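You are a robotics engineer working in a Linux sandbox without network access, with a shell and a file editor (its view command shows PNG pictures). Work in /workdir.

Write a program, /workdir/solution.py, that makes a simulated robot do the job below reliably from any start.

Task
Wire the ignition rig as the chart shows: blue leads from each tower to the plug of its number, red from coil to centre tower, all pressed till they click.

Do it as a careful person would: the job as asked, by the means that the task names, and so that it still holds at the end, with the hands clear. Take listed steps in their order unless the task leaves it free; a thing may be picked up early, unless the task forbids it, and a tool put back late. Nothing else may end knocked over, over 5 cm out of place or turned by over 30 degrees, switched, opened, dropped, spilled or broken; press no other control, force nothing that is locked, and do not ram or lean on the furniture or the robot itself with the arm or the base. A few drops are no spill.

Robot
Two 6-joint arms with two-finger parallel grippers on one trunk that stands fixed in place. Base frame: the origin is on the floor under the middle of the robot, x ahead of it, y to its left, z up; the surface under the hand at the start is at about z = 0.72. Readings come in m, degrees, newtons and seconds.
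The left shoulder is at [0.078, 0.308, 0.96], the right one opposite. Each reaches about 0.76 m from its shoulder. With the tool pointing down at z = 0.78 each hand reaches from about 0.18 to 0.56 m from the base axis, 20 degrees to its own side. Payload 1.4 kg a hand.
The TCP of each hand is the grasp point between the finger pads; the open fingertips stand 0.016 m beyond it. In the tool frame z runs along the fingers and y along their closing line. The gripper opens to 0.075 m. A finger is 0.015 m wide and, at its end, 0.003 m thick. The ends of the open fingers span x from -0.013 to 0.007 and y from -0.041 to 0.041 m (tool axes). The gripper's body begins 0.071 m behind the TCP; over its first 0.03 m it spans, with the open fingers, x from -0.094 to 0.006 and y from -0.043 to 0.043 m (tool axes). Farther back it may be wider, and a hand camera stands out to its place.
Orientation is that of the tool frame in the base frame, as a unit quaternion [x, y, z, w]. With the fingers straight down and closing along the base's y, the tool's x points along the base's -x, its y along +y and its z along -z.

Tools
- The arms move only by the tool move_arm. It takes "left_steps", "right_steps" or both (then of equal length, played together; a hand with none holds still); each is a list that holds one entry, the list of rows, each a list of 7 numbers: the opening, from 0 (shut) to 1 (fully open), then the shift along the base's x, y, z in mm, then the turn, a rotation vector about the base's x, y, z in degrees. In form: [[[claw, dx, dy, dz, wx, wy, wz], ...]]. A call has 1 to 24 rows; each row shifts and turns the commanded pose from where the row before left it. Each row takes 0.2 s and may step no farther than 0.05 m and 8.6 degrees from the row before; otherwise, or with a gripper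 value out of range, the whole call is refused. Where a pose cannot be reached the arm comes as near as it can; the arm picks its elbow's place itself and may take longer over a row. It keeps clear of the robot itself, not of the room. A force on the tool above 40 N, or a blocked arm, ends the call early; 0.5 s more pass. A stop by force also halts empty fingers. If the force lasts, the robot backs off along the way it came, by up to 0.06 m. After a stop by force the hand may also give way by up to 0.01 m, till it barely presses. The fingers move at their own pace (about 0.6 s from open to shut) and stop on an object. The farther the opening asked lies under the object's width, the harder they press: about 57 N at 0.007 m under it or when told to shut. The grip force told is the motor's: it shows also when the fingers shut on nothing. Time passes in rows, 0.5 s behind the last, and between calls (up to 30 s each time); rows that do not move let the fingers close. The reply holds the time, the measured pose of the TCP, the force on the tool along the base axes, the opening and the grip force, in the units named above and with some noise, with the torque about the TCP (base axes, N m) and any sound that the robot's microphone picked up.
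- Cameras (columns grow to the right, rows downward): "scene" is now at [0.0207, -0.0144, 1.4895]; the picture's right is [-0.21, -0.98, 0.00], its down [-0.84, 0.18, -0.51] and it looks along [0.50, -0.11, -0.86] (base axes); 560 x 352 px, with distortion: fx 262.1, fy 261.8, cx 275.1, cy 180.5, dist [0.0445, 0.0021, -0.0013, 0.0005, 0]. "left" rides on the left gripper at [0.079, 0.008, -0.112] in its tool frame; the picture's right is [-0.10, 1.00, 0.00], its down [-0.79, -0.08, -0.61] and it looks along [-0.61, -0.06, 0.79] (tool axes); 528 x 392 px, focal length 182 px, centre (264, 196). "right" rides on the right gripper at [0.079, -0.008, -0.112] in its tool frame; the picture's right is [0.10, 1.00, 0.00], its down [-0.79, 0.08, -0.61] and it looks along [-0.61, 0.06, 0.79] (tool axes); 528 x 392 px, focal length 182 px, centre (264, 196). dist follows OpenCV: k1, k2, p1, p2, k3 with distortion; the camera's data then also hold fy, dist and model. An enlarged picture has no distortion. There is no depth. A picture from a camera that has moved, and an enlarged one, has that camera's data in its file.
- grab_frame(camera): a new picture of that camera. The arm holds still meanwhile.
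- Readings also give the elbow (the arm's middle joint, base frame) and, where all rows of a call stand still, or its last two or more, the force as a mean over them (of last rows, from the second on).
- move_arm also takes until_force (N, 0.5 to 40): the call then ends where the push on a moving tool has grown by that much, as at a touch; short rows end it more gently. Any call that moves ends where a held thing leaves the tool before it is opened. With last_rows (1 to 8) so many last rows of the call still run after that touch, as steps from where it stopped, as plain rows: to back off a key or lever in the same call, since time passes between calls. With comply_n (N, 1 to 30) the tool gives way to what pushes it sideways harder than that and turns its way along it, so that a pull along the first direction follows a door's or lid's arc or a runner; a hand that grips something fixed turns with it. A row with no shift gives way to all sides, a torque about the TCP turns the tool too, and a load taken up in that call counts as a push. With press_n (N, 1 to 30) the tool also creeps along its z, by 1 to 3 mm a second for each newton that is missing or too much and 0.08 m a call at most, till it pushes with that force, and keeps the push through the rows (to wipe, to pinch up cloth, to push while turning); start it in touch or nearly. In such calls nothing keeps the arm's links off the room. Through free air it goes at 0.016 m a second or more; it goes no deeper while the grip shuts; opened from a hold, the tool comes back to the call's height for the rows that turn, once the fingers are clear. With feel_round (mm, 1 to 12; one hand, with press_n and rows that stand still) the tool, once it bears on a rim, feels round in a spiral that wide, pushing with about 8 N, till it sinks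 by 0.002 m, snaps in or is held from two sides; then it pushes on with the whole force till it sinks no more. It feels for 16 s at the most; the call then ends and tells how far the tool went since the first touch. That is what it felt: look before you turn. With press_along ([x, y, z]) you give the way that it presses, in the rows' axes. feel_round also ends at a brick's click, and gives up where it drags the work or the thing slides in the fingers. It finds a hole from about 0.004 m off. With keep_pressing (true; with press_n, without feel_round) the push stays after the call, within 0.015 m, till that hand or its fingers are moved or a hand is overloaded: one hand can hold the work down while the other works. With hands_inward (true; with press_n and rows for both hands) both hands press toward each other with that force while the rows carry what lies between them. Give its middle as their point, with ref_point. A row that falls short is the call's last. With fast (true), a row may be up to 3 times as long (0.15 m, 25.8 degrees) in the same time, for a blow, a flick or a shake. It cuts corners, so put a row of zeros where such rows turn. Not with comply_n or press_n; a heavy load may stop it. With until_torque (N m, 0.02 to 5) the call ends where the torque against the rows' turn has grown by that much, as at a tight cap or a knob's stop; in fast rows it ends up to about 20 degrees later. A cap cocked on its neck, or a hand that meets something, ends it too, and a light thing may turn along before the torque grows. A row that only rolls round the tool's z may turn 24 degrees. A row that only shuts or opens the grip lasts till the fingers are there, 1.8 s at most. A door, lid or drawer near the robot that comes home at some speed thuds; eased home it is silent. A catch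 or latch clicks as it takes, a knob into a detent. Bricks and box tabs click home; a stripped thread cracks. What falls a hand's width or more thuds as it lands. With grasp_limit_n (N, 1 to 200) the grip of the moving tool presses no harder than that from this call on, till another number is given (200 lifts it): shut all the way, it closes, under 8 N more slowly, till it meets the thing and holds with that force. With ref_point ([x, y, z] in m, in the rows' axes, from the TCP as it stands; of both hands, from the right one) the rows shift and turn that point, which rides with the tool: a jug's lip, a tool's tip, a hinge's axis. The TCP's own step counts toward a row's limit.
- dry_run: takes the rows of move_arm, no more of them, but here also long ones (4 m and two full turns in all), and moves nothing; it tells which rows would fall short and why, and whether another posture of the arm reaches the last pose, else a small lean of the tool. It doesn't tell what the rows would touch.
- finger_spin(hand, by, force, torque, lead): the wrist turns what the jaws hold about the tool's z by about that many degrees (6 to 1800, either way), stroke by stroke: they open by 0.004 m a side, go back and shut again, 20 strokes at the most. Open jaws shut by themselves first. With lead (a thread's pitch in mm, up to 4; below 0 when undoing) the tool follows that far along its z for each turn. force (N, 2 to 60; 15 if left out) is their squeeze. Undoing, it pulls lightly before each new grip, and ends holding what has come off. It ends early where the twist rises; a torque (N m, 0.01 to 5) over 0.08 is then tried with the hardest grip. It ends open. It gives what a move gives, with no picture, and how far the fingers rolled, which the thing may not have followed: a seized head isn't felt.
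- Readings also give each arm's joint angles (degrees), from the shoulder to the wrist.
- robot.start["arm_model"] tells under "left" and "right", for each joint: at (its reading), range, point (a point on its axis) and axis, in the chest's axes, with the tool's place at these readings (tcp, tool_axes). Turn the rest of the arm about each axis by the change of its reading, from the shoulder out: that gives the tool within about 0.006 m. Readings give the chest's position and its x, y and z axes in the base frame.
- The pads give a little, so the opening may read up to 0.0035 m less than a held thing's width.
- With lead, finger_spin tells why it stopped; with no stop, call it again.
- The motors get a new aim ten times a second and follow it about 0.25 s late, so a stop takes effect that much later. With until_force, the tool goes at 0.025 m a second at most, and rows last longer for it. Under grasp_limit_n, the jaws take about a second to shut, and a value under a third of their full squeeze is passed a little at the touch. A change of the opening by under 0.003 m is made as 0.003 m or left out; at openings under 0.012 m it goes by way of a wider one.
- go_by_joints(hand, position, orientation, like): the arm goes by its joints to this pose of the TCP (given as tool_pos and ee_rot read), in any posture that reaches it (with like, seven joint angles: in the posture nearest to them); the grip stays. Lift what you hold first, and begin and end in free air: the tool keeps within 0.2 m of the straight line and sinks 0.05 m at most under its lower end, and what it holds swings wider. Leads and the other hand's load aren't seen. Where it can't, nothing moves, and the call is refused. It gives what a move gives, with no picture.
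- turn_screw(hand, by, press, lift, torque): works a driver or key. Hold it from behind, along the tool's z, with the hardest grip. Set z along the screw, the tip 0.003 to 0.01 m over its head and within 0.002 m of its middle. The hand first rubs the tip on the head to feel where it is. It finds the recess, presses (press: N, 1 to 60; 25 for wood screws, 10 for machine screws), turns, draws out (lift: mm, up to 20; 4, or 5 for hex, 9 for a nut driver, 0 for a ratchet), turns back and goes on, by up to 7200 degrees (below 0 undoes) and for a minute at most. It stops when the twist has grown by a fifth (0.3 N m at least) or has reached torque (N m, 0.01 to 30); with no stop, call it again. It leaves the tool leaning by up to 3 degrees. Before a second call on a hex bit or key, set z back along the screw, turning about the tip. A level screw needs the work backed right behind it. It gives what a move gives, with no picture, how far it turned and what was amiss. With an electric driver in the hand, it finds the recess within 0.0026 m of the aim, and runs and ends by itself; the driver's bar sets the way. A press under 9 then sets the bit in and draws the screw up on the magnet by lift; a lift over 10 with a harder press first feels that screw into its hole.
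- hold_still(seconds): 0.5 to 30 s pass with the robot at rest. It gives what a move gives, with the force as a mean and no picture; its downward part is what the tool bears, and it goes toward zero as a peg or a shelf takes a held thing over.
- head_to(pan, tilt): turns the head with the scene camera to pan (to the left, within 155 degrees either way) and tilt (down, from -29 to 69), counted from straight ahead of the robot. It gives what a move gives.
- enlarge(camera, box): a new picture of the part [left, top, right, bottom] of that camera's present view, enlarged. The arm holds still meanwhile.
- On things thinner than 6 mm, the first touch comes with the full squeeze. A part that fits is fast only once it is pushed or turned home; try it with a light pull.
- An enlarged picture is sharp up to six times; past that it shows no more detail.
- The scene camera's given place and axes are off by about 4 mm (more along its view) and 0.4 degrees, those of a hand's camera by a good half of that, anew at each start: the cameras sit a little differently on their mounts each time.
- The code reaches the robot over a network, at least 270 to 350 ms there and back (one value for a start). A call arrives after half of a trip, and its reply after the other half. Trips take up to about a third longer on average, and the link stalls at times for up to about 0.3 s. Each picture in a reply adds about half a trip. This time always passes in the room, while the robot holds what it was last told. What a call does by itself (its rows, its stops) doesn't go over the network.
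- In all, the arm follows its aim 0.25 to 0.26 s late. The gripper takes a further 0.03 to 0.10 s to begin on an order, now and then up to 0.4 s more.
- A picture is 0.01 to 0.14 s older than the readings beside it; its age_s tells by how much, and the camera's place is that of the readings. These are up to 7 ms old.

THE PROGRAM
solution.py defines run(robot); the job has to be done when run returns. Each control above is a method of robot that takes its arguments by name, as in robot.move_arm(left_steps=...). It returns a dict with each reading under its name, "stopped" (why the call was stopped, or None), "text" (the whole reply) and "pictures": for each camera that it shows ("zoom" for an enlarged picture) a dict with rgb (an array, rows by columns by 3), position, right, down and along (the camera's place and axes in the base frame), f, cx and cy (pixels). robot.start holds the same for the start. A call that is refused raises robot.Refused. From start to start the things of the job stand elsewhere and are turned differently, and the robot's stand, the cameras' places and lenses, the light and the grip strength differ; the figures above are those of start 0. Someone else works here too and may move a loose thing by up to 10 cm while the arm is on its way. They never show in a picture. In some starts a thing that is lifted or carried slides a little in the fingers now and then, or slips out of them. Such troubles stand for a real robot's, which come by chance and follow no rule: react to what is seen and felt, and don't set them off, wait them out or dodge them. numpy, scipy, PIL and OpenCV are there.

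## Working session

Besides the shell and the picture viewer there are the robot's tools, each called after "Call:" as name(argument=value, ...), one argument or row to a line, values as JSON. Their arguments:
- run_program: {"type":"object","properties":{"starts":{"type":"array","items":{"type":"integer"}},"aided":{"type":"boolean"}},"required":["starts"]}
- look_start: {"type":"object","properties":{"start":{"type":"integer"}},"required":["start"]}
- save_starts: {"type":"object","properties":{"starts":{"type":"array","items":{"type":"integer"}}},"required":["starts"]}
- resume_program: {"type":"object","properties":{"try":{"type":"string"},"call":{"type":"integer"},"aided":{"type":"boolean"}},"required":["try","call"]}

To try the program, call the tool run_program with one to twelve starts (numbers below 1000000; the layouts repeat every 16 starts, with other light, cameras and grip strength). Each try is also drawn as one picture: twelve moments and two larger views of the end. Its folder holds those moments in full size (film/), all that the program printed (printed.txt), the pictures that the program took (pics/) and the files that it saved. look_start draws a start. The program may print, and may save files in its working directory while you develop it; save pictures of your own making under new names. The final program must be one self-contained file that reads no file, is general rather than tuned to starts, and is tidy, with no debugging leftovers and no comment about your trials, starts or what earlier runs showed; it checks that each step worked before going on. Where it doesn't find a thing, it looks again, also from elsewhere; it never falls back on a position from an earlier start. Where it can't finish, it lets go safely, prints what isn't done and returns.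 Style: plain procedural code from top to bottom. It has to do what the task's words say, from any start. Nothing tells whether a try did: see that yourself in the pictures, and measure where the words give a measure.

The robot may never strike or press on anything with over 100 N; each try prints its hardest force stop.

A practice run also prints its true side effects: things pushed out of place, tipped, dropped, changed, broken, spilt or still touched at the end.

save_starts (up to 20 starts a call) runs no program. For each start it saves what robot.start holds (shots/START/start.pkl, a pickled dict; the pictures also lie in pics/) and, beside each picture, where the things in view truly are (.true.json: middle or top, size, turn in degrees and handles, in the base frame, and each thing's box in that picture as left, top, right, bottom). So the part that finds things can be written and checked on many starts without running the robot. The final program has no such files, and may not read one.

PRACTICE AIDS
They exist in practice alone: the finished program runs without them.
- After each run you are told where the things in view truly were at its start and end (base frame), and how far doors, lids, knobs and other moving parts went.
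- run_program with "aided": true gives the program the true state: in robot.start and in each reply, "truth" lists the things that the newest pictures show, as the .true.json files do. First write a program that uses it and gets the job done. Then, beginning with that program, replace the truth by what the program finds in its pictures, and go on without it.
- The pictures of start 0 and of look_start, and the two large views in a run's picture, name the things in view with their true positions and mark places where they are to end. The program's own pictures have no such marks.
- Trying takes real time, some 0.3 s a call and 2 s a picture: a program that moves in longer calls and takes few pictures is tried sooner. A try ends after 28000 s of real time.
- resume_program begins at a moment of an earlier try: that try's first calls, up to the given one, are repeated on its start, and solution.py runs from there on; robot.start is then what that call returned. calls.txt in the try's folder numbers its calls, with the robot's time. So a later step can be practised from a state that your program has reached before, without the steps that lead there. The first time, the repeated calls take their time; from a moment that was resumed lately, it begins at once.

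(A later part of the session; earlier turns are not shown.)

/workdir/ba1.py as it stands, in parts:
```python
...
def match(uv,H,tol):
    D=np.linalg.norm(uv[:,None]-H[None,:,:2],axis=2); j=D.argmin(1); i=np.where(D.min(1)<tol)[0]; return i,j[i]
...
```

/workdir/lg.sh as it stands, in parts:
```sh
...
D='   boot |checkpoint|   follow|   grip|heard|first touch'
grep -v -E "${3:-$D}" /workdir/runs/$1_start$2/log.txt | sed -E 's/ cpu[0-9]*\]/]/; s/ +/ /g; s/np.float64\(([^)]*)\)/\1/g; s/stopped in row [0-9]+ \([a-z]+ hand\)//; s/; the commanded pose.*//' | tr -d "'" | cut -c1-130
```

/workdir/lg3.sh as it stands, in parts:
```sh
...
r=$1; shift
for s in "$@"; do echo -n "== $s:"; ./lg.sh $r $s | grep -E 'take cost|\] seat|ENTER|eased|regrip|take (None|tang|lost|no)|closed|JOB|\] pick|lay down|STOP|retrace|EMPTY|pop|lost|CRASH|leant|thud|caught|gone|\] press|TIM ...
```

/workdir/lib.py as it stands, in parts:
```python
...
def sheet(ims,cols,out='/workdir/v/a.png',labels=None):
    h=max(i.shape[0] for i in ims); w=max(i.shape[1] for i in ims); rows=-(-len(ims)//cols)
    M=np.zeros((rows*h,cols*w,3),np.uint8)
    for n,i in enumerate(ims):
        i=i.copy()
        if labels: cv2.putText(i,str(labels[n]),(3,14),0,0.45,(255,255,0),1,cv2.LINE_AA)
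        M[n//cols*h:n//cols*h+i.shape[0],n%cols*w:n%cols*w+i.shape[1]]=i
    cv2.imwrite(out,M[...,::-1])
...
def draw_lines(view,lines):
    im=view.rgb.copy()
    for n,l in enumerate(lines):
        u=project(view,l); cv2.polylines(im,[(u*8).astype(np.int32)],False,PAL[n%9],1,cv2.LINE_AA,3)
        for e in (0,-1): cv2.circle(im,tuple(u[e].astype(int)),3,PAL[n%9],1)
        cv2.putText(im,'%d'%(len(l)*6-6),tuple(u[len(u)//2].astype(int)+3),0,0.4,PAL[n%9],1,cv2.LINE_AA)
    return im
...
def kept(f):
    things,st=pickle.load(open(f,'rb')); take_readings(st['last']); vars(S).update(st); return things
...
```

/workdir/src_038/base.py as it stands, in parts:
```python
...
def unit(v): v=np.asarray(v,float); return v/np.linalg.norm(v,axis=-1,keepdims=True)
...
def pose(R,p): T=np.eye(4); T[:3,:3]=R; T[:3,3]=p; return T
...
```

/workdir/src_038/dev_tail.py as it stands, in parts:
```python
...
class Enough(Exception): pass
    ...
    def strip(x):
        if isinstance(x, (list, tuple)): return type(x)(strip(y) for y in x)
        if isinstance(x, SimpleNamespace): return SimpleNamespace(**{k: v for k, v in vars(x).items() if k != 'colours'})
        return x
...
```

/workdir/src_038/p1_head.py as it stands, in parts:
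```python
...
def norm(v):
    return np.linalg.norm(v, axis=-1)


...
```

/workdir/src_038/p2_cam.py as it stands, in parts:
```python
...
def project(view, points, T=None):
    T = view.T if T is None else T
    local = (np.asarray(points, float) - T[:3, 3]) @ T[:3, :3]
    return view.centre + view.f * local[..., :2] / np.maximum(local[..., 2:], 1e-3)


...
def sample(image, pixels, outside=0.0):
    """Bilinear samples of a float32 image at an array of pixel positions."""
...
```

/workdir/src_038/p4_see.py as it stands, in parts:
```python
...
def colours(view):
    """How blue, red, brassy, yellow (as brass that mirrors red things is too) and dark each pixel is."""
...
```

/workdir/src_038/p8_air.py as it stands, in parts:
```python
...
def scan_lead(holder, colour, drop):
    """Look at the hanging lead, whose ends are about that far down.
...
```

```bash
cd /workdir; for s in 60 61 62 63 64 65 66 67 68 69 70 71; do grep -v -E '   boot |checkpoint|   follow|   grip|   way|in the way [0-9]' runs/038_start$s/log.txt | sed -E 's/ cpu[0-9]*\]/]/; s/ +/ /g' | cut -c1-75 | awk -v s=$s '/thud/{print s, prev, " >> ", $0; getline; print "        >> " $0} {prev=$0}'; done; echo; grep -h "lay down" runs/038_start*/log.txt | grep -c ' -0\.2'; for s in 60 61 62 63 64 65 66 67 68 69 70 71; do grep -v -E '   boot |checkpoint|   follow|   grip|   way|in the way [0-9]|retrace' runs/038_start$s/log.txt | sed -E 's/ cpu[0-9]*\]/]/; s/ +/ /g; s/: the force on the tool//; s/passed its limit at//; s/\(the read.*//; s/; the comm.*//' | cut -c1-70 | awk -v s=$s '/STOP/{if (prev !~ /STOP|pull/ && !(s==67 && prev ~ /pick/)) print s, prev, " >> ", $0} {prev=$0}'; done
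```

```text
60 [735 1478s] pick [0.1102 0.2797 0.7249] (left, blue)  >>  [736 1492s] {heard: thud}
        >> [745 1510s] scan [] [288, 66, 78, 30] 
60 [992 1982s] pick [ 0.1102 -0.2599 0.725 ] (right, blue)  >>  [994 1999s] {heard: thud}
        >> [1002 2016s] scan [(0.78, 294), (0.54, 294)] [300, 60] 
61 [64 154s] pick [-0.0097 -0.1099 0.725 ] (right, blue)  >>  [67 167s] {heard: thud, thud}
        >> [75 181s] scan [(0.73, 306)] [306] 
61 [665 1311s] regripped [-59. -7. 4.] 0.0106  >>  [668 1321s] {heard: thud}
        >> [671 1325s] swung 40
62 [937 1896s] lay down [0.03 0.25 0.76] 90.0 135.0  >>  [942 1908s] {heard: thud}
        >> [956 1936s] options [(b, -9.3), (b, -1.9)]
63 [1288 2488s] lay down [0.05 0.22 0.76] 6.0 100.0  >>  [1293 2501s] {heard: thud}
        >> [1305 2523s] options [(b, 4.7)]
63 [1316 2542s] pick [0.0799 0.28 0.7249] (left, blue)  >>  [1317 2556s] {heard: thud}
        >> [1326 2576s] scan [(0.77, 72), (0.78, 138)] [78, 138] 
65 [399 911s] lay down [0.04 0.22 0.76] 90.0 207.0  >>  [400 913s] {heard: thud, thud}
        >> [417 950s] options [(b, 9.5), (b, -1.5), (b, 8.7), (b, 4.7), (b, 15.9)]
66 [366 992s] take cost 2.9 False [-60. -15.]  >>  [374 1020s] {heard: thud, thud}
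        >> [389 1033s] closed 0.0107
66 [1397 2964s] lay down [ 0.03 -0.21 0.76] 22.0 137.0  >>  [1400 2980s] {heard: thud}
        >> [1414 3005s] options [(b, 1.3)]
66 [1676 3519s] {heard: pop}  >>  [1678 3525s] {heard: thud, thud, thud, thud}
        >> [1682 3529s] scan [(0.68, 90)] [96, 96] 
67 [1325 2540s] regripped [ 90. -13. -9.] 0.0095  >>  [1326 2542s] {heard: thud}
        >> [1332 2554s] swung 0
68 [581 1180s] pick [0.0801 0.2799 0.725 ] (left, blue)  >>  [584 1202s] {heard: thud}
        >> [592 1216s] scan [(0.86, 300), (0.69, 300)] [300, 60] 
68 [1730 3368s] pick [0.05 0.1 0.725] (left, blue)  >>  [1733 3389s] {heard: thud}
        >> [1741 3404s] scan [(0.79, 108)] [96, 186, 54] 
69 [101 217s] hand over True cost 0.3 [-0.17 0.13 0.13] [-0. -0.04 0.09] -0.02  >>  [102 218s] {heard: thud, thud}
        >> [107 240s] take None
69 [2382 4432s] pull 24 29.9 [-2. -1. -9.] 0.0104  >>  [2384 4436s] {heard: thud}
        >> [2387 4439s] swung 160

3
60 [359 721s] waits {left: 0.3, right: 0.4}  >>  [360 723s] STOP : the arm was blocked
60 [361 725s] waits {left: 0.5, right: 0.4}  >>  [362 730s] STOP   42 N 
60 [363 733s] waits {left: 0.1, right: 0.3}  >>  [364 738s] STOP : the arm was blocked
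60 [366 743s] waits {left: 0.1, right: 0.3}  >>  [367 745s] STOP   40 N 
60 [527 1046s] options [(b, 1.0), (b, 4.2)]  >>  [536 1066s] STOP  changed by as much as was asked
60 [1424 2807s] before [-6. -0. 17.] [-0.41, 0.28, -0.17]  >>  [1425 2809s] STOP : the torque grew by the amount asked
60 [1453 2866s] before [-10. 6. 9.] [-0.3, -0.03, -0.11]  >>  [1454 2868s] STOP : the torque grew by the amount asked
60 [1515 2987s] options [(r, 3.8)]  >>  [1523 3001s] STOP  changed by as much as was asked
61 [333 763s] ENTER True  >>  [334 766s] STOP   40 N 
62 [888 1745s] lay down [0.03 0.22 0.76] 17.0 87.0  >>  [889 1747s] STOP : the arm was blocked
62 [929 1840s] lay down [0.05 0.22 0.76] 56.0 135.0  >>  [930 1872s] STOP : the arm was blocked
62 [932 1880s] lay down [0.05 0.26 0.76] 100.0 135.0  >>  [934 1887s] STOP : the arm was blocked
62 [969 1963s] pick [0.0013 0.0521 0.7269] (left, blue)  >>  [970 1967s] STOP  changed by as much as was asked
62 [997 2014s] pick [0.08 0.1 0.7252] (right, blue)  >>  [998 2020s] STOP  changed by as much as was asked
63 [161 365s] push 19 [ -9.5 2.1 -18.8] [ 3. 1. 18.]  >>  [162 367s] STOP : the arm was blocked
63 [1466 2857s] take cost inf  >>  [1471 2876s] STOP   51 N 
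63 [1516 2990s] pick [ 0.0115 -0.0171 0.7257] (left, blue)  >>  [1517 2992s] STOP  changed by as much as was asked
64 [297 541s] push 28 [ -9.3 4.6 -22.9] [ 5. -5. 35.]  >>  [298 543s] STOP   41 N 
64 [345 614s] push 28 [-10.5 8.6 -22. ] [-6. 8. 33.]  >>  [346 616s] STOP   41 N 
64 [736 1200s] push 31 [ -7.5 -1.7 -12.8] [-4. 0. 37.]  >>  [737 1201s] STOP   44 N 
64 [757 1232s] push 28 [ -4.9 -1.9 -10.5] [-5. 0. 33.]  >>  [758 1233s] STOP   42 N 
64 [1131 1866s] push 19 [ -8.1 4.6 -21. ] [-2. 3. 27.]  >>  [1132 1868s] STOP : the arm was blocked
64 [2367 4283s] push 19 [ -6.2 2.8 -21. ] [ 3. -3. 22.]  >>  [2368 4285s] STOP : the arm was blocked
64 [2423 4355s] seat failed True False [array([-0., -0., -1.])]  >>  [2426 4370s] STOP : the arm was blocked
64 [2426 4370s] {heard: snap}  >>  [2427 4372s] STOP   40 N 
64 [2428 4372s] take cost inf  >>  [2429 4397s] STOP   40 N 
64 [2431 4399s] take cost inf  >>  [2432 4432s] STOP   40 N 
65 [1297 2609s] push 28 [ -5.4 3.9 -12.9] [-3. 5. 32.]  >>  [1298 2611s] STOP   44 N 
66 [100 244s] options [(b, 4.9), (b, -0.9), (b, 8.3), (b, 8.0), (b, 4.7),  >>  [106 256s] STOP  changed by as much as was asked
66 [616 1448s] pick [0.08 0.1603 0.725 ] (left, blue)  >>  [617 1450s] STOP   40 N 
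66 [685 1602s] lay down [0.02 0.23 0.76] 206.0 226.0  >>  [692 1622s] STOP   40 N 
66 [1626 3402s] lay down [0.04 0.23 0.76] 18.0 67.0  >>  [1633 3424s] STOP   50 N 
66 [1646 3445s] pick [-0.04 -0.05 0.725] None  >>  [1647 3450s] STOP   42 N 
66 [1658 3468s] options [(b, -1.0), (b, 11.7)]  >>  [1659 3473s] STOP   44 N 
66 [1670 3490s] pick [-0.0101 0.2201 0.725 ] (left, blue)  >>  [1671 3492s] STOP   42 N 
66 [2161 4471s] pick [0.02 0.1 0.725] (right, blue)  >>  [2162 4474s] STOP  changed by as much as was asked
67 [594 1132s] push 19 [ -5.3 3.2 -15.4] [-0. 1. 19.]  >>  [595 1134s] STOP : the arm was blocked
67 [816 1559s] push 19 [-10.5 5.7 -13.6] [ 7. -9. 14.]  >>  [817 1561s] STOP : the arm was blocked
67 [1843 3518s] options [(b, 10.4)]  >>  [1854 3541s] STOP   42 N 
68 [249 566s] push 25 [ -5.3 -7.5 -21.9] [ 4. 5. 31.]  >>  [250 568s] STOP : the arm was blocked (hand on something outside)
68 [269 596s] push 25 [ -6.7 -6.1 -23. ] [ 2. 2. 35.]  >>  [270 598s] STOP   40 N 
68 [718 1440s] push 15 [-3. 2.5 -5. ] [ 1. -0. 24.]  >>  [719 1442s] STOP   44 N 
68 [1593 3025s] options [(b, 6.1), (r, 9.3)]  >>  [1601 3042s] STOP  changed by as much as was asked
68 [1704 3321s] pick [0.0201 0.2499 0.7249] (left, blue)  >>  [1705 3327s] STOP  changed by as much as was asked
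68 [1774 3484s] pick [0.0455 0.0563 0.7262] (right, blue)  >>  [1775 3489s] STOP  changed by as much as was asked
69 [1224 2361s] options [(b, 4.5), (r, 3.3)]  >>  [1232 2376s] STOP  changed by as much as was asked
70 [478 965s] push 15 [ -2.9 6.6 -10.6] [ 6. -12. 10.]  >>  [479 967s] STOP : the arm was blocked
71 [107 257s] hand over True cost 2.0 [-0.12 -0.03 -0.04] [ 0.08 -0.05 0.  >>  [110 271s] STOP   40 N 
71 [1088 2262s] push 25 [-11.6 0.3 -13.9] [-0. 2. 35.]  >>  [1089 2264s] STOP   41 N 
71 [1708 3535s] options [(b, 17.0)]  >>  [1720 3556s] STOP   46 N 
71 [1785 3708s] pick [0.0242 0.0102 0.7224] (left, blue)  >>  [1786 3710s] STOP  changed by as much as was asked
```

```bash
cd /workdir; cat > t106.py <<'E'
# outcomes of picks in a run
import re,sys,glob,pickle
def outcomes(run):
    out=[]
    for d in sorted(glob.glob(f'/workdir/runs/{run}_start*')):
        s=d.split('start')[-1]; cur=None
        for l in open(d+'/log.txt'):
            m=re.match(r'\[(\d+) (\d+)s cpu\d+\] (.*)',l)
            if not m: continue
            n,t,x=int(m[1]),int(m[2]),m[3]
            if x.startswith('options'): cur=dict(run=run,s=s,n=n,opt=x,ev=[],picked=None); out.append(cur)
            elif cur is None: continue
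            elif x.startswith('pick'): cur['picked']=x.split(']')[-1].strip()
            elif x.startswith('seat ') or x.startswith('JOB'): cur=None
            elif 'thud' in x: cur['ev'].append('thud')
            elif x.startswith('take tangled'): cur['ev'].append('tang')
            elif x.startswith('take lost'): cur['ev'].append('lost')
            elif x.startswith('take in the way'): cur['ev'].append('way')
            elif x.startswith('lay down'): cur['ev'].append('lay')
    return out
if __name__=='__main__':
    o=outcomes(sys.argv[1])
    print(len(o),sum(c['picked']!='None' for c in o))
    print(' '.join(f"{c['run']}:{c['s']}:{c['n']}{c['ev']}".replace("'",'').replace(' ','') for c in o if 'thud' in c['ev'] or 'tang' in c['ev']))
E
python3 t106.py 038; cat > t107.py <<'E'
# zoomed pick pictures: run:start:call
from lib import *
ims=[];lab=[]
for a in sys.argv[1:]:
    r,s,n=a.split(':')
    views,found,options=kept(f'runs/{r}_start{s}/keep_{int(n):04d}_pick.pkl')
    o=min(options,key=lambda o:o.cost)
    def seen(v):
        u=project(v,o.line); return ((u>15)&(u<np.array(v.rgb.shape[1::-1])-15)).all(1).mean()+0.3*abs(unit(v.T[:3,3]-o.line.mean(0))[2])+0.0002*v.scale-0.5*(sample(colours(v)[o.colour],u)<0.3).mean()
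    v=max(views,key=seen); u=project(v,o.line); c=(u.min(0)+u.max(0))/2; k=380/(np.ptp(u,axis=0).max()+0.1*v.scale)
    M=np.array([[k,0,190-k*c[0]],[0,k,190-k*c[1]]]); im=cv2.warpAffine(v.rgb,M,(380,380),flags=cv2.INTER_CUBIC); im=(255*(im/255.)**0.7).astype(np.uint8)
    for p in u[::3]: cv2.circle(im,tuple(((p-c)*k+190).astype(int)),1,(255,255,0),-1)
    cv2.circle(im,tuple(((project(v,o.pose[:3,3])-c)*k+190).astype(int)),8,(255,0,0),2)
    ims.append(im); lab.append(a+' %s'%[round(float(o.cost),1) for o in options])
sheet(ims,4,labels=lab)
E
```

```text
192 150
038:60:727[thud] 038:60:979[thud] 038:60:1172[tang,lay] 038:61:55[thud] 038:62:289[tang,lay] 038:62:911[way,lay,lay,lay,lay,thud] 038:62:1560[tang,lay] 038:63:1278[lay,thud] 038:63:1305[thud,way,lay] 038:63:2032[tang,lay] 038:64:1910[tang,lay] 038:64:2213[tang,lay] 038:65:379[tang,lay,thud] 038:66:58[tang,lay,lay] 038:66:120[tang,lay] 038:66:271[tang,lay] 038:66:343[thud] 038:66:565[tang,lay] 038:66:631[tang,lay] 038:66:1338[tang,lay,lay,thud] 038:66:1606[tang,lay] 038:66:1658[thud] 038:67:1870[tang,lay] 038:68:573[thud] 038:68:1593[tang,lay] 038:68:1644[tang,lay] 038:68:1720[thud,way,lay] 038:68:1790[tang,lay] 038:69:57[thud,way,lay] 038:71:274[tang,lay]
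```

```bash
cd /workdir; python3 t107.py 038:60:727 038:60:979 038:61:55 038:63:1305 038:66:343 038:68:573 038:68:1720 038:69:57 038:60:1172 038:62:289 038:62:1560 038:64:1910 038:65:379 038:66:58 038:68:1593 038:71:274
```

```text
(no output)
```

View /workdir/v/a.png

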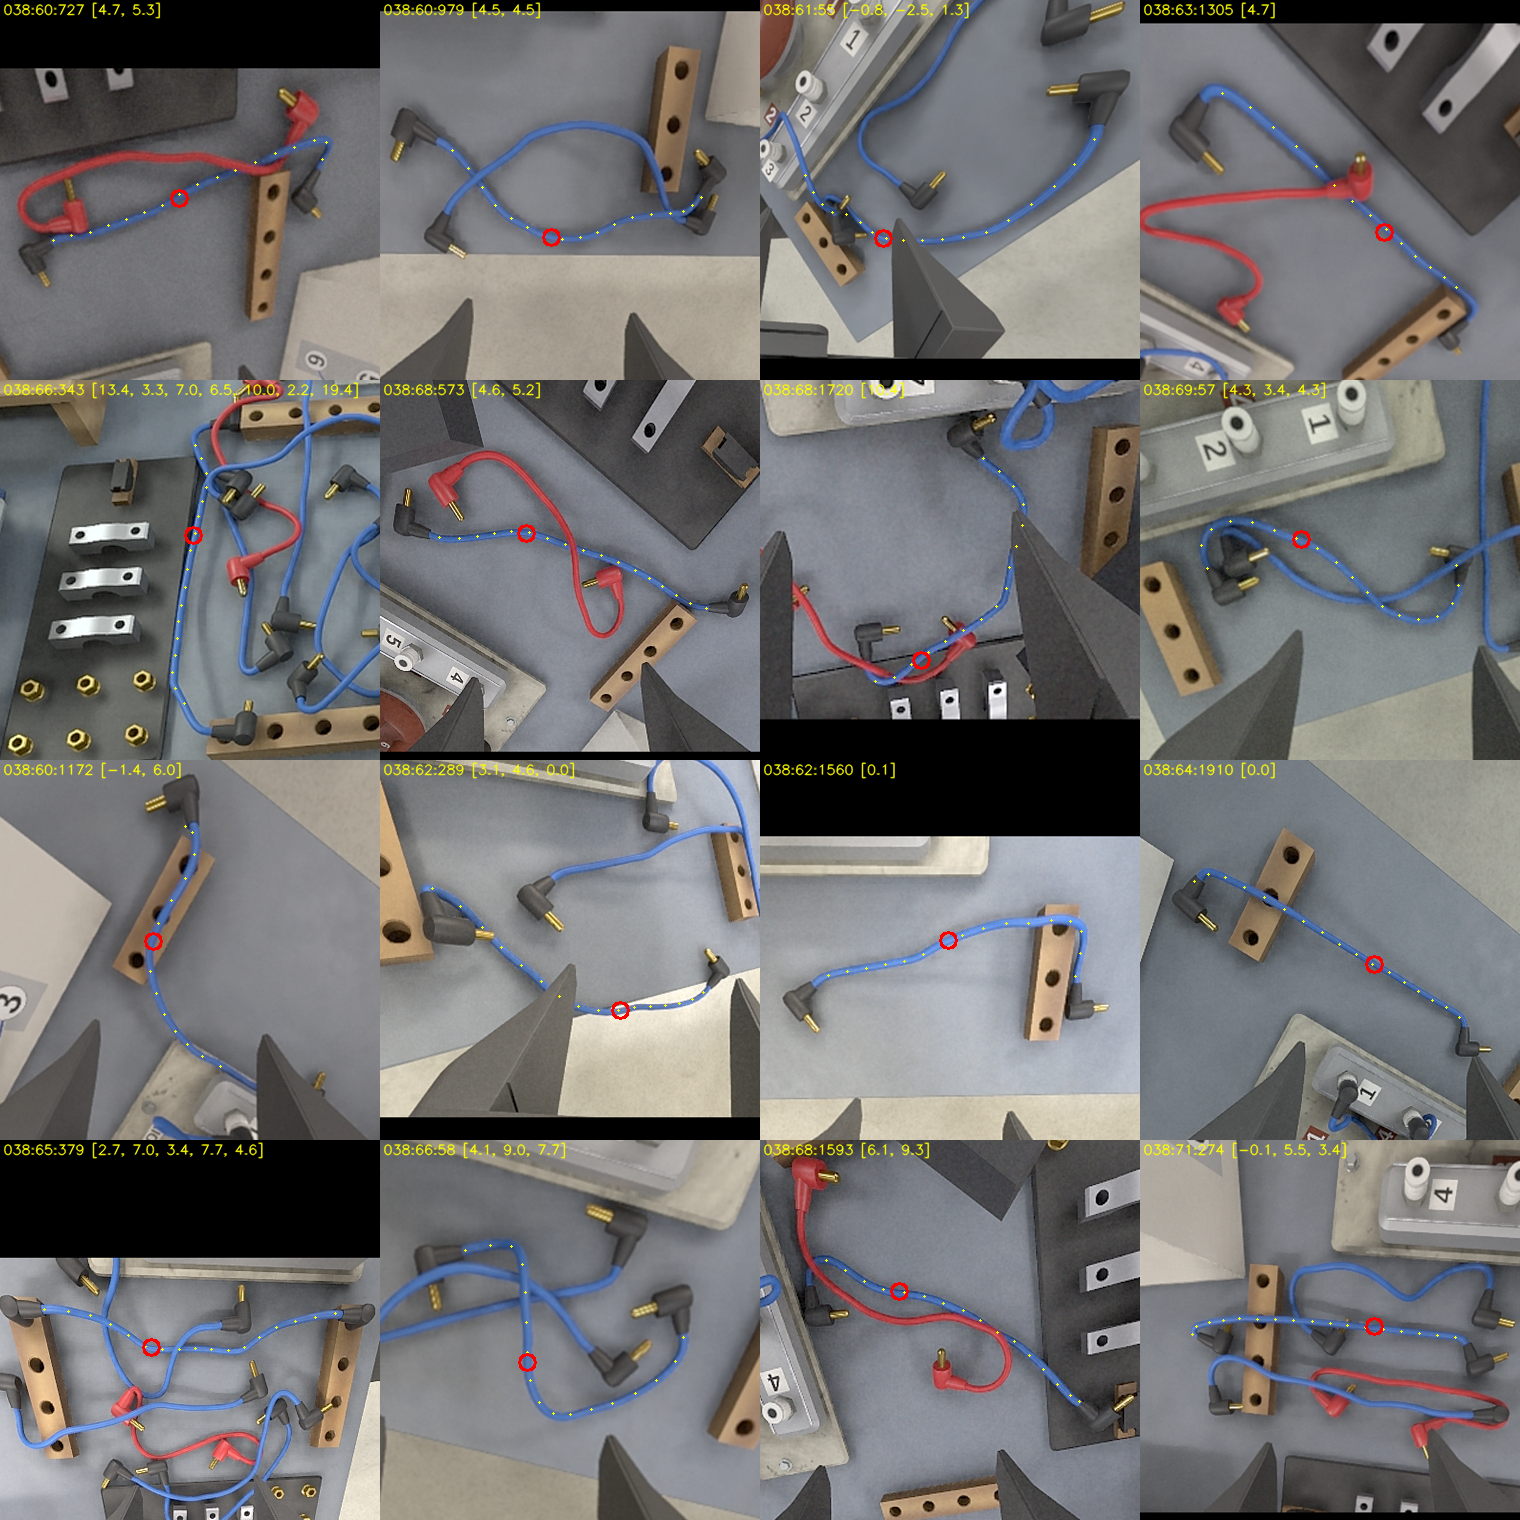

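```bash
cd /workdir; grep -H "scan.*tangled" runs/038_start*/log.txt | sed -E 's/runs.038_start//; s/.log.txt//; s/ cpu[0-9]*//' | cut -c1-130; cat > t108.py <<'E'
# replay scan_lead on kept air views: run:start:call
from lib import *
import lib
ims=[];lab=[]
for a in sys.argv[1:]:
    r,s,n=a.split(':')
    views,holder,colour=kept(f'runs/{r}_start{s}/keep_{int(n):04d}_air.pkl')
    lib.views_of_lead=lambda *a: views
    got={}
    _own=own_length
    def own(views,colour,line,known):
        L=_own(views,colour,line,known); got.setdefault('l',[]).append((line,L)); return L
    lib.own_length=own
    boots,points,tangled=scan_lead(holder,colour,0.1)
    lib.own_length=_own
    lines=[l for l,L in got.get('l',[]) if len(l)>1]
    eyes=np.array([v.T[:3,3] for v in views]); print(a,tangled,len(boots),[int(L*1000) for l,L in got.get('l',[])],'eyes apart',norm(eyes[:3]-np.roll(eyes[:3],1,0)).round(2))
    for v in views:
        im=draw_lines(v,lines); ims.append((255*(cv2.resize(im,(380,282),interpolation=cv2.INTER_AREA)/255.)**0.7).astype(np.uint8)); lab.append(a+v.camera[0])
    ims+=[0*ims[-1]]*(-len(ims)%4); lab+=['']*(-len(lab)%4)
sheet(ims,4,labels=lab)
E
```

```text
60:[1196 2383s] scan [(0.62, 306), (0.58, 288)] [288, 186, 90, 54, 90, 6, 24] tangled
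61:[708 1383s] scan [(0.78, 306)] [246] tangled
62:[358 696s] scan [(0.92, 252)] [252, 240, 114, 54, 6, 30] tangled
62:[1613 3210s] scan [(0.93, 306)] [312, 60, 36, 66, 54, 18, 42, 192, 90, 204, 48, 240, 216, 204, 96, 150, 96, 222, 6, 30, 306, 12
63:[2094 4021s] scan [(0.67, 306)] [276, 6, 192, 120, 66, 66, 54, 36] tangled
64:[1973 3437s] scan [(0.86, 306)] [312, 162, 42] tangled
64:[2233 3976s] scan [(0.61, 306)] [222, 270, 96, 216, 174, 252, 114, 240, 270, 36, 36] tangled
65:[397 895s] scan [(0.72, 114), (0.5, 168), (0.83, 306)] [120, 150, 234, 132, 72] tangled
66:[77 184s] scan [(0.73, 198), (0.75, 306)] [204, 312, 36, 144, 96, 114] tangled
66:[138 324s] scan [(0.83, 306), (0.59, 276)] [306, 66, 168, 48] tangled
66:[324 894s] scan [(0.74, 258), (0.76, 270)] [258, 12, 144] tangled
66:[584 1371s] scan [(0.83, 306), (0.51, 216), (0.58, 216)] [294, 192] tangled
66:[684 1589s] scan [(0.53, 288), (0.46, 288)] [174, 294, 12] tangled
66:[1392 2935s] scan [(0.74, 288), (0.61, 306)] [288, 312, 66, 36] tangled
66:[1625 3389s] scan [(0.74, 306)] [312, 12, 114, 6, 6, 72, 144, 6, 36, 6] tangled
67:[1891 3624s] scan [(0.7, 306)] [312, 36, 42, 276, 24, 42, 72, 66, 102] tangled
68:[1613 3084s] scan [(0.66, 96)] [102, 108] tangled
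68:[1662 3214s] scan [(0.72, 294), (0.76, 300)] [288, 60] tangled
68:[1809 3570s] scan [(0.72, 306), (0.93, 288)] [306, 186, 54, 72, 90, 6, 18] tangled
71:[348 777s] scan [(0.5, 306)] [300] tangled
```

```bash
cd /workdir; wc -l src/*.py; cat src/p9_wire.py
```

```text
    80 src/base.py
    66 src/dev_tail.py
    15 src/e1.py
    19 src/e10.py
    33 src/e11.py
    11 src/e12.py
    21 src/e13.py
     2 src/e14.py
    28 src/e15.py
    22 src/e16.py
    82 src/e17.py
    18 src/e18.py
     7 src/e19.py
    31 src/e2.py
    12 src/e20.py
    13 src/e21.py
    22 src/e3.py
    35 src/e4.py
    33 src/e5.py
    15 src/e6.py
    22 src/e7.py
    51 src/e8.py
    39 src/e9.py
   287 src/p1_head.py
   298 src/p2_cam.py
   263 src/p3_move.py
   234 src/p4_see.py
   230 src/p5_trace.py
   159 src/p6_pick.py
   153 src/p7_plan.py
   445 src/p8_air.py
   336 src/p9_seat.py
   124 src/p9_swing.py
   120 src/p9_tail.py
   213 src/p9_wire.py
  3539 total


# ---------------------------------------------------------------- the job

JOBS = [(("tower %d" % n, "plug %d" % n), "blue") for n in (1, 2, 5, 6, 3, 4)] + [(("coil", "centre tower"), "red")]
TRIES = 30
PATCH = np.array([0.2, 0.15])


def colour_at(name):
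    return "red" if name in ("coil", "centre tower") else "blue"


def loose_cable(view, colour):
    """The places on the bench where a scene picture shows cable of a colour that is not plugged."""
    seen = at_height(view, loose_pixels(view, colour, S.strands), TABLE_Z + 0.01)
    return seen[bench_distance(seen) > -0.04]


def patch_to_search(plan, searched):
    """The middle of the patch with the most loose cable, above all where the next lead will lie, and the least searched."""
    rest(*SIDE)
    view = look("scene", carry(rig_pose(), [[x, y, TABLE_Z] for x in (-0.2, 0.35) for y in (-0.4, 0.45)]), 0.0)
    seen = {colour: loose_cable(view, colour) for colour in ("blue", "red")}
    S.loose = np.vstack(list(seen.values()))
    if len(S.in_the_way) and not searched:
        return np.r_[S.in_the_way[:, :2].mean(0), TABLE_Z + 0.005]
    places = to_rig(seen[plan.colour])[:, :2]
    weight = 1 + 8 * on_rig(seen[plan.colour]) * (not searched) + (places[:, 1] * SOCKETS[plan.names[1]][1] > 0)
    centres = np.array([(x, y) for x in np.arange(-0.04, 0.2, 0.03) for y in np.arange(-0.26, 0.29, 0.03)])
    amount = np.exp(-(((places - centres[:, None]) / (0.8 * PATCH)) ** 4).sum(-1)) @ weight + 30 * np.abs(centres[:, 1])
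    for place in searched:
        amount = amount * (1 - 0.5 * np.exp(-(norm(centres - to_rig(place)[:2]) / 0.15) ** 2))
    return carry(rig_pose(), np.r_[centres[amount.argmax()], TABLE_Z + 0.005])


def fetch(plan):
    """Pick a loose lead up by its cable, moving aside what lies on it. Gives the hand that holds it, or None."""
    searched = []
    for _ in range(8):
        searched.append(patch_to_search(plan, searched))
        pick = pick_from(searched[-1], PATCH, plan.colour)
        say('pick', to_rig(searched[-1]), pick and (pick.hand, pick.colour))
        if pick:
            S.in_the_way = np.zeros((0, 3))
        if pick and pick.colour == plan.colour:
            weigh_loops(plan)
            return pick.hand
        if pick:
            S.moved_aside += 1
            searched.pop()
            if hoist(pick.hand):
                lay_down(pick.hand)
            else:
                let_go(pick.hand, TAKE_OPENING)
    return None


def inspect():
    """Look the rig over and strike off the sockets that are seen to be empty.

    Gives the cable that leaves each plugged boot, and the free sockets over which one of them lies.
    """
    hand = max(SIDE, key=lambda hand: SIDE[hand] * rig_pose()[1, 3])
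    rest(*SIDE)
    views = survey(hand, carry(rig_pose(), [0.02, 0.0, 0.79]), [0.2, 0.2])
    ridges = {colour: [ridge(view, colour) for view in views] for colour in ("blue", "red")}
    lines = {}
    for name, B in list(S.plugged.items()):
        if max(find_hole(view, socket_place(name), 0.004)[1] for view in views) > 0.38:
            say('EMPTY', name)
            del S.plugged[name]
            S.pops = max(S.pops - 1, 0)
            continue
        options = seated(name, tail_heading(B) + np.radians(np.arange(-45, 46, 5)))
        S.plugged[name] = likely_boots(views, colour_at(name), options, 1)[0]
        lines[name] = trace_from_boot(views, ridges[colour_at(name)], S.plugged[name])
    S.strands = np.vstack([np.zeros((0, 3)), *lines.values()])
    covered = [name for name in SOCKETS if name not in S.plugged
               and any(passing(line, socket_place(name)) < COVERING for line in lines.values())
               and any(cable_over(view, socket_place(name)) > 0.1 for view in views)]
    keep('rig', views, lines)
    say('inspect', [6 * len(l) - 6 for l in lines.values()], covered, {n[0] + n[-1]: int(np.degrees(tail_heading(B))) for n, B in S.plugged.items()})
    return lines, covered


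def clear_sockets():
    """Look the rig over, and turn plugged boots till their cables have come off the sockets that are still free."""
    for turned in range(4):
        lines, covered = inspect()
        choice = covered and turned < 3 and choose_swivel(lines, covered)
        if not choice:
            return
        swivel(*choice)


def press_loose():
    """After a pop that nothing explains, press the plugged boots again till the loose one has clicked."""
    for name, B in list(S.plugged.items())[::-1]:
        if S.pops > 0:
            hand = min(SIDE, key=lambda hand: pressing_pose(hand, name, B)[0])
            rest(OTHER[hand])
            clicked = press_home(hand, name, colour_at(name), B)
            if clicked is None:
                del S.plugged[name]
            S.pops -= clicked is not False
    S.pops = 0


def raise_lead(hand):
    """Lift the lead that a hand holds and hold it up. Gives False where it is caught on something."""
    if not hoist(hand):
        return False
    present(hand, -S.held[hand][:3, 0] if hand in S.held else np.zeros(3))
    return True


def mend_grip(hand, plan, anchor):
    """Change a grip with which a boot cannot be seated; where that has not helped, put the lead down."""
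    plan.regrips = (plan.regrips + 1) % 4
    plan.failed = {name: 0.6 * cost for name, cost in plan.failed.items()}
    if plan.regrips == 0:
        put_down(hand, anchor)
    elif anchor is None and tool(hand)[2, 3] < 1.15 and not raise_lead(hand):
        let_go(hand, TAKE_OPENING)
    else:
        regrip(hand, plan, anchor)


def wire(names, colour):
    """Put in one lead, starting afresh from whatever state a mishap leaves. Gives whether it is in."""
    plan, S.missed, S.tangles = make_plan(names, colour), [], 0
    for _ in range(TRIES):
        for hand in [hand for hand in S.held if not holds_boot(hand)]:
            say('lost', hand, opening(hand))
            let_go(hand, TAKE_OPENING)
        home = [name for name in names if name in S.plugged]
        checkpoint(names=names)
        if len(home) == 2:
            return True
        if len(S.held) == 1 and best_seating(plan).anew:
            mend_grip(next(iter(S.held)), plan, S.plugged[home[0]] if home else None)
        elif len(home) + len(S.held) == 2:
            seat_boot(plan)
        elif home:
            unplug(home[0])
        else:
            holder = next(iter(S.held), None) or fetch(plan)
            if holder is None:
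                break
            trouble = "lost" if tool(holder)[2, 3] < 1.15 and not raise_lead(holder) else take_boot(holder, plan)
            say('take', trouble)
            if trouble == "lost":
                let_go(holder, TAKE_OPENING)
            elif trouble:
                lay_down(holder)
    return False


def set_up(robot):
    begin(robot)
    rest(*SIDE)
    if not find_rig():
        return False
    find_chart()
    choose_rests()
    calibrated = []
    for hand in SIDE:
        calibrated.append(calibrate_arm(hand) or calibrate_arm(hand))
        rest(hand)
    say('set up', calibrated, S.calibration[:4], np.round(S.chart, 3))
    return all(calibrated)


def open_jobs():
    return [(names, colour) for names, colour in JOBS if not all(name in S.plugged for name in names)]


def free_hands():
    """Put down whatever the hands hold."""
    holders = list(S.held) or [hand for hand in SIDE if holds_cable(hand)]
    for hand in holders[1:]:
        let_go(hand, TAKE_OPENING)
    for hand in holders[:1]:
        if len(S.plugged) % 2:
            let_go(hand, TAKE_OPENING)
        else:
            lay_down(hand)


def wire_all():
    for _ in range(3):
        for names, colour in open_jobs():
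            say('JOB', names)
            if not wire(names, colour):
                say('JOB FAILED')
                free_hands()
            clear_sockets()
            press_loose()


def run(robot):
    try:
        if set_up(robot):
            wire_all()
        else:
            print("The rig could not be found and measured.")
    except robot.Refused as refusal:
        print("The robot refused a call:", refusal)
        free_hands()
    rest(*SIDE)
    for names, colour in open_jobs():
        print("Not done: the %s lead from %s to %s." % (colour, *names))
```

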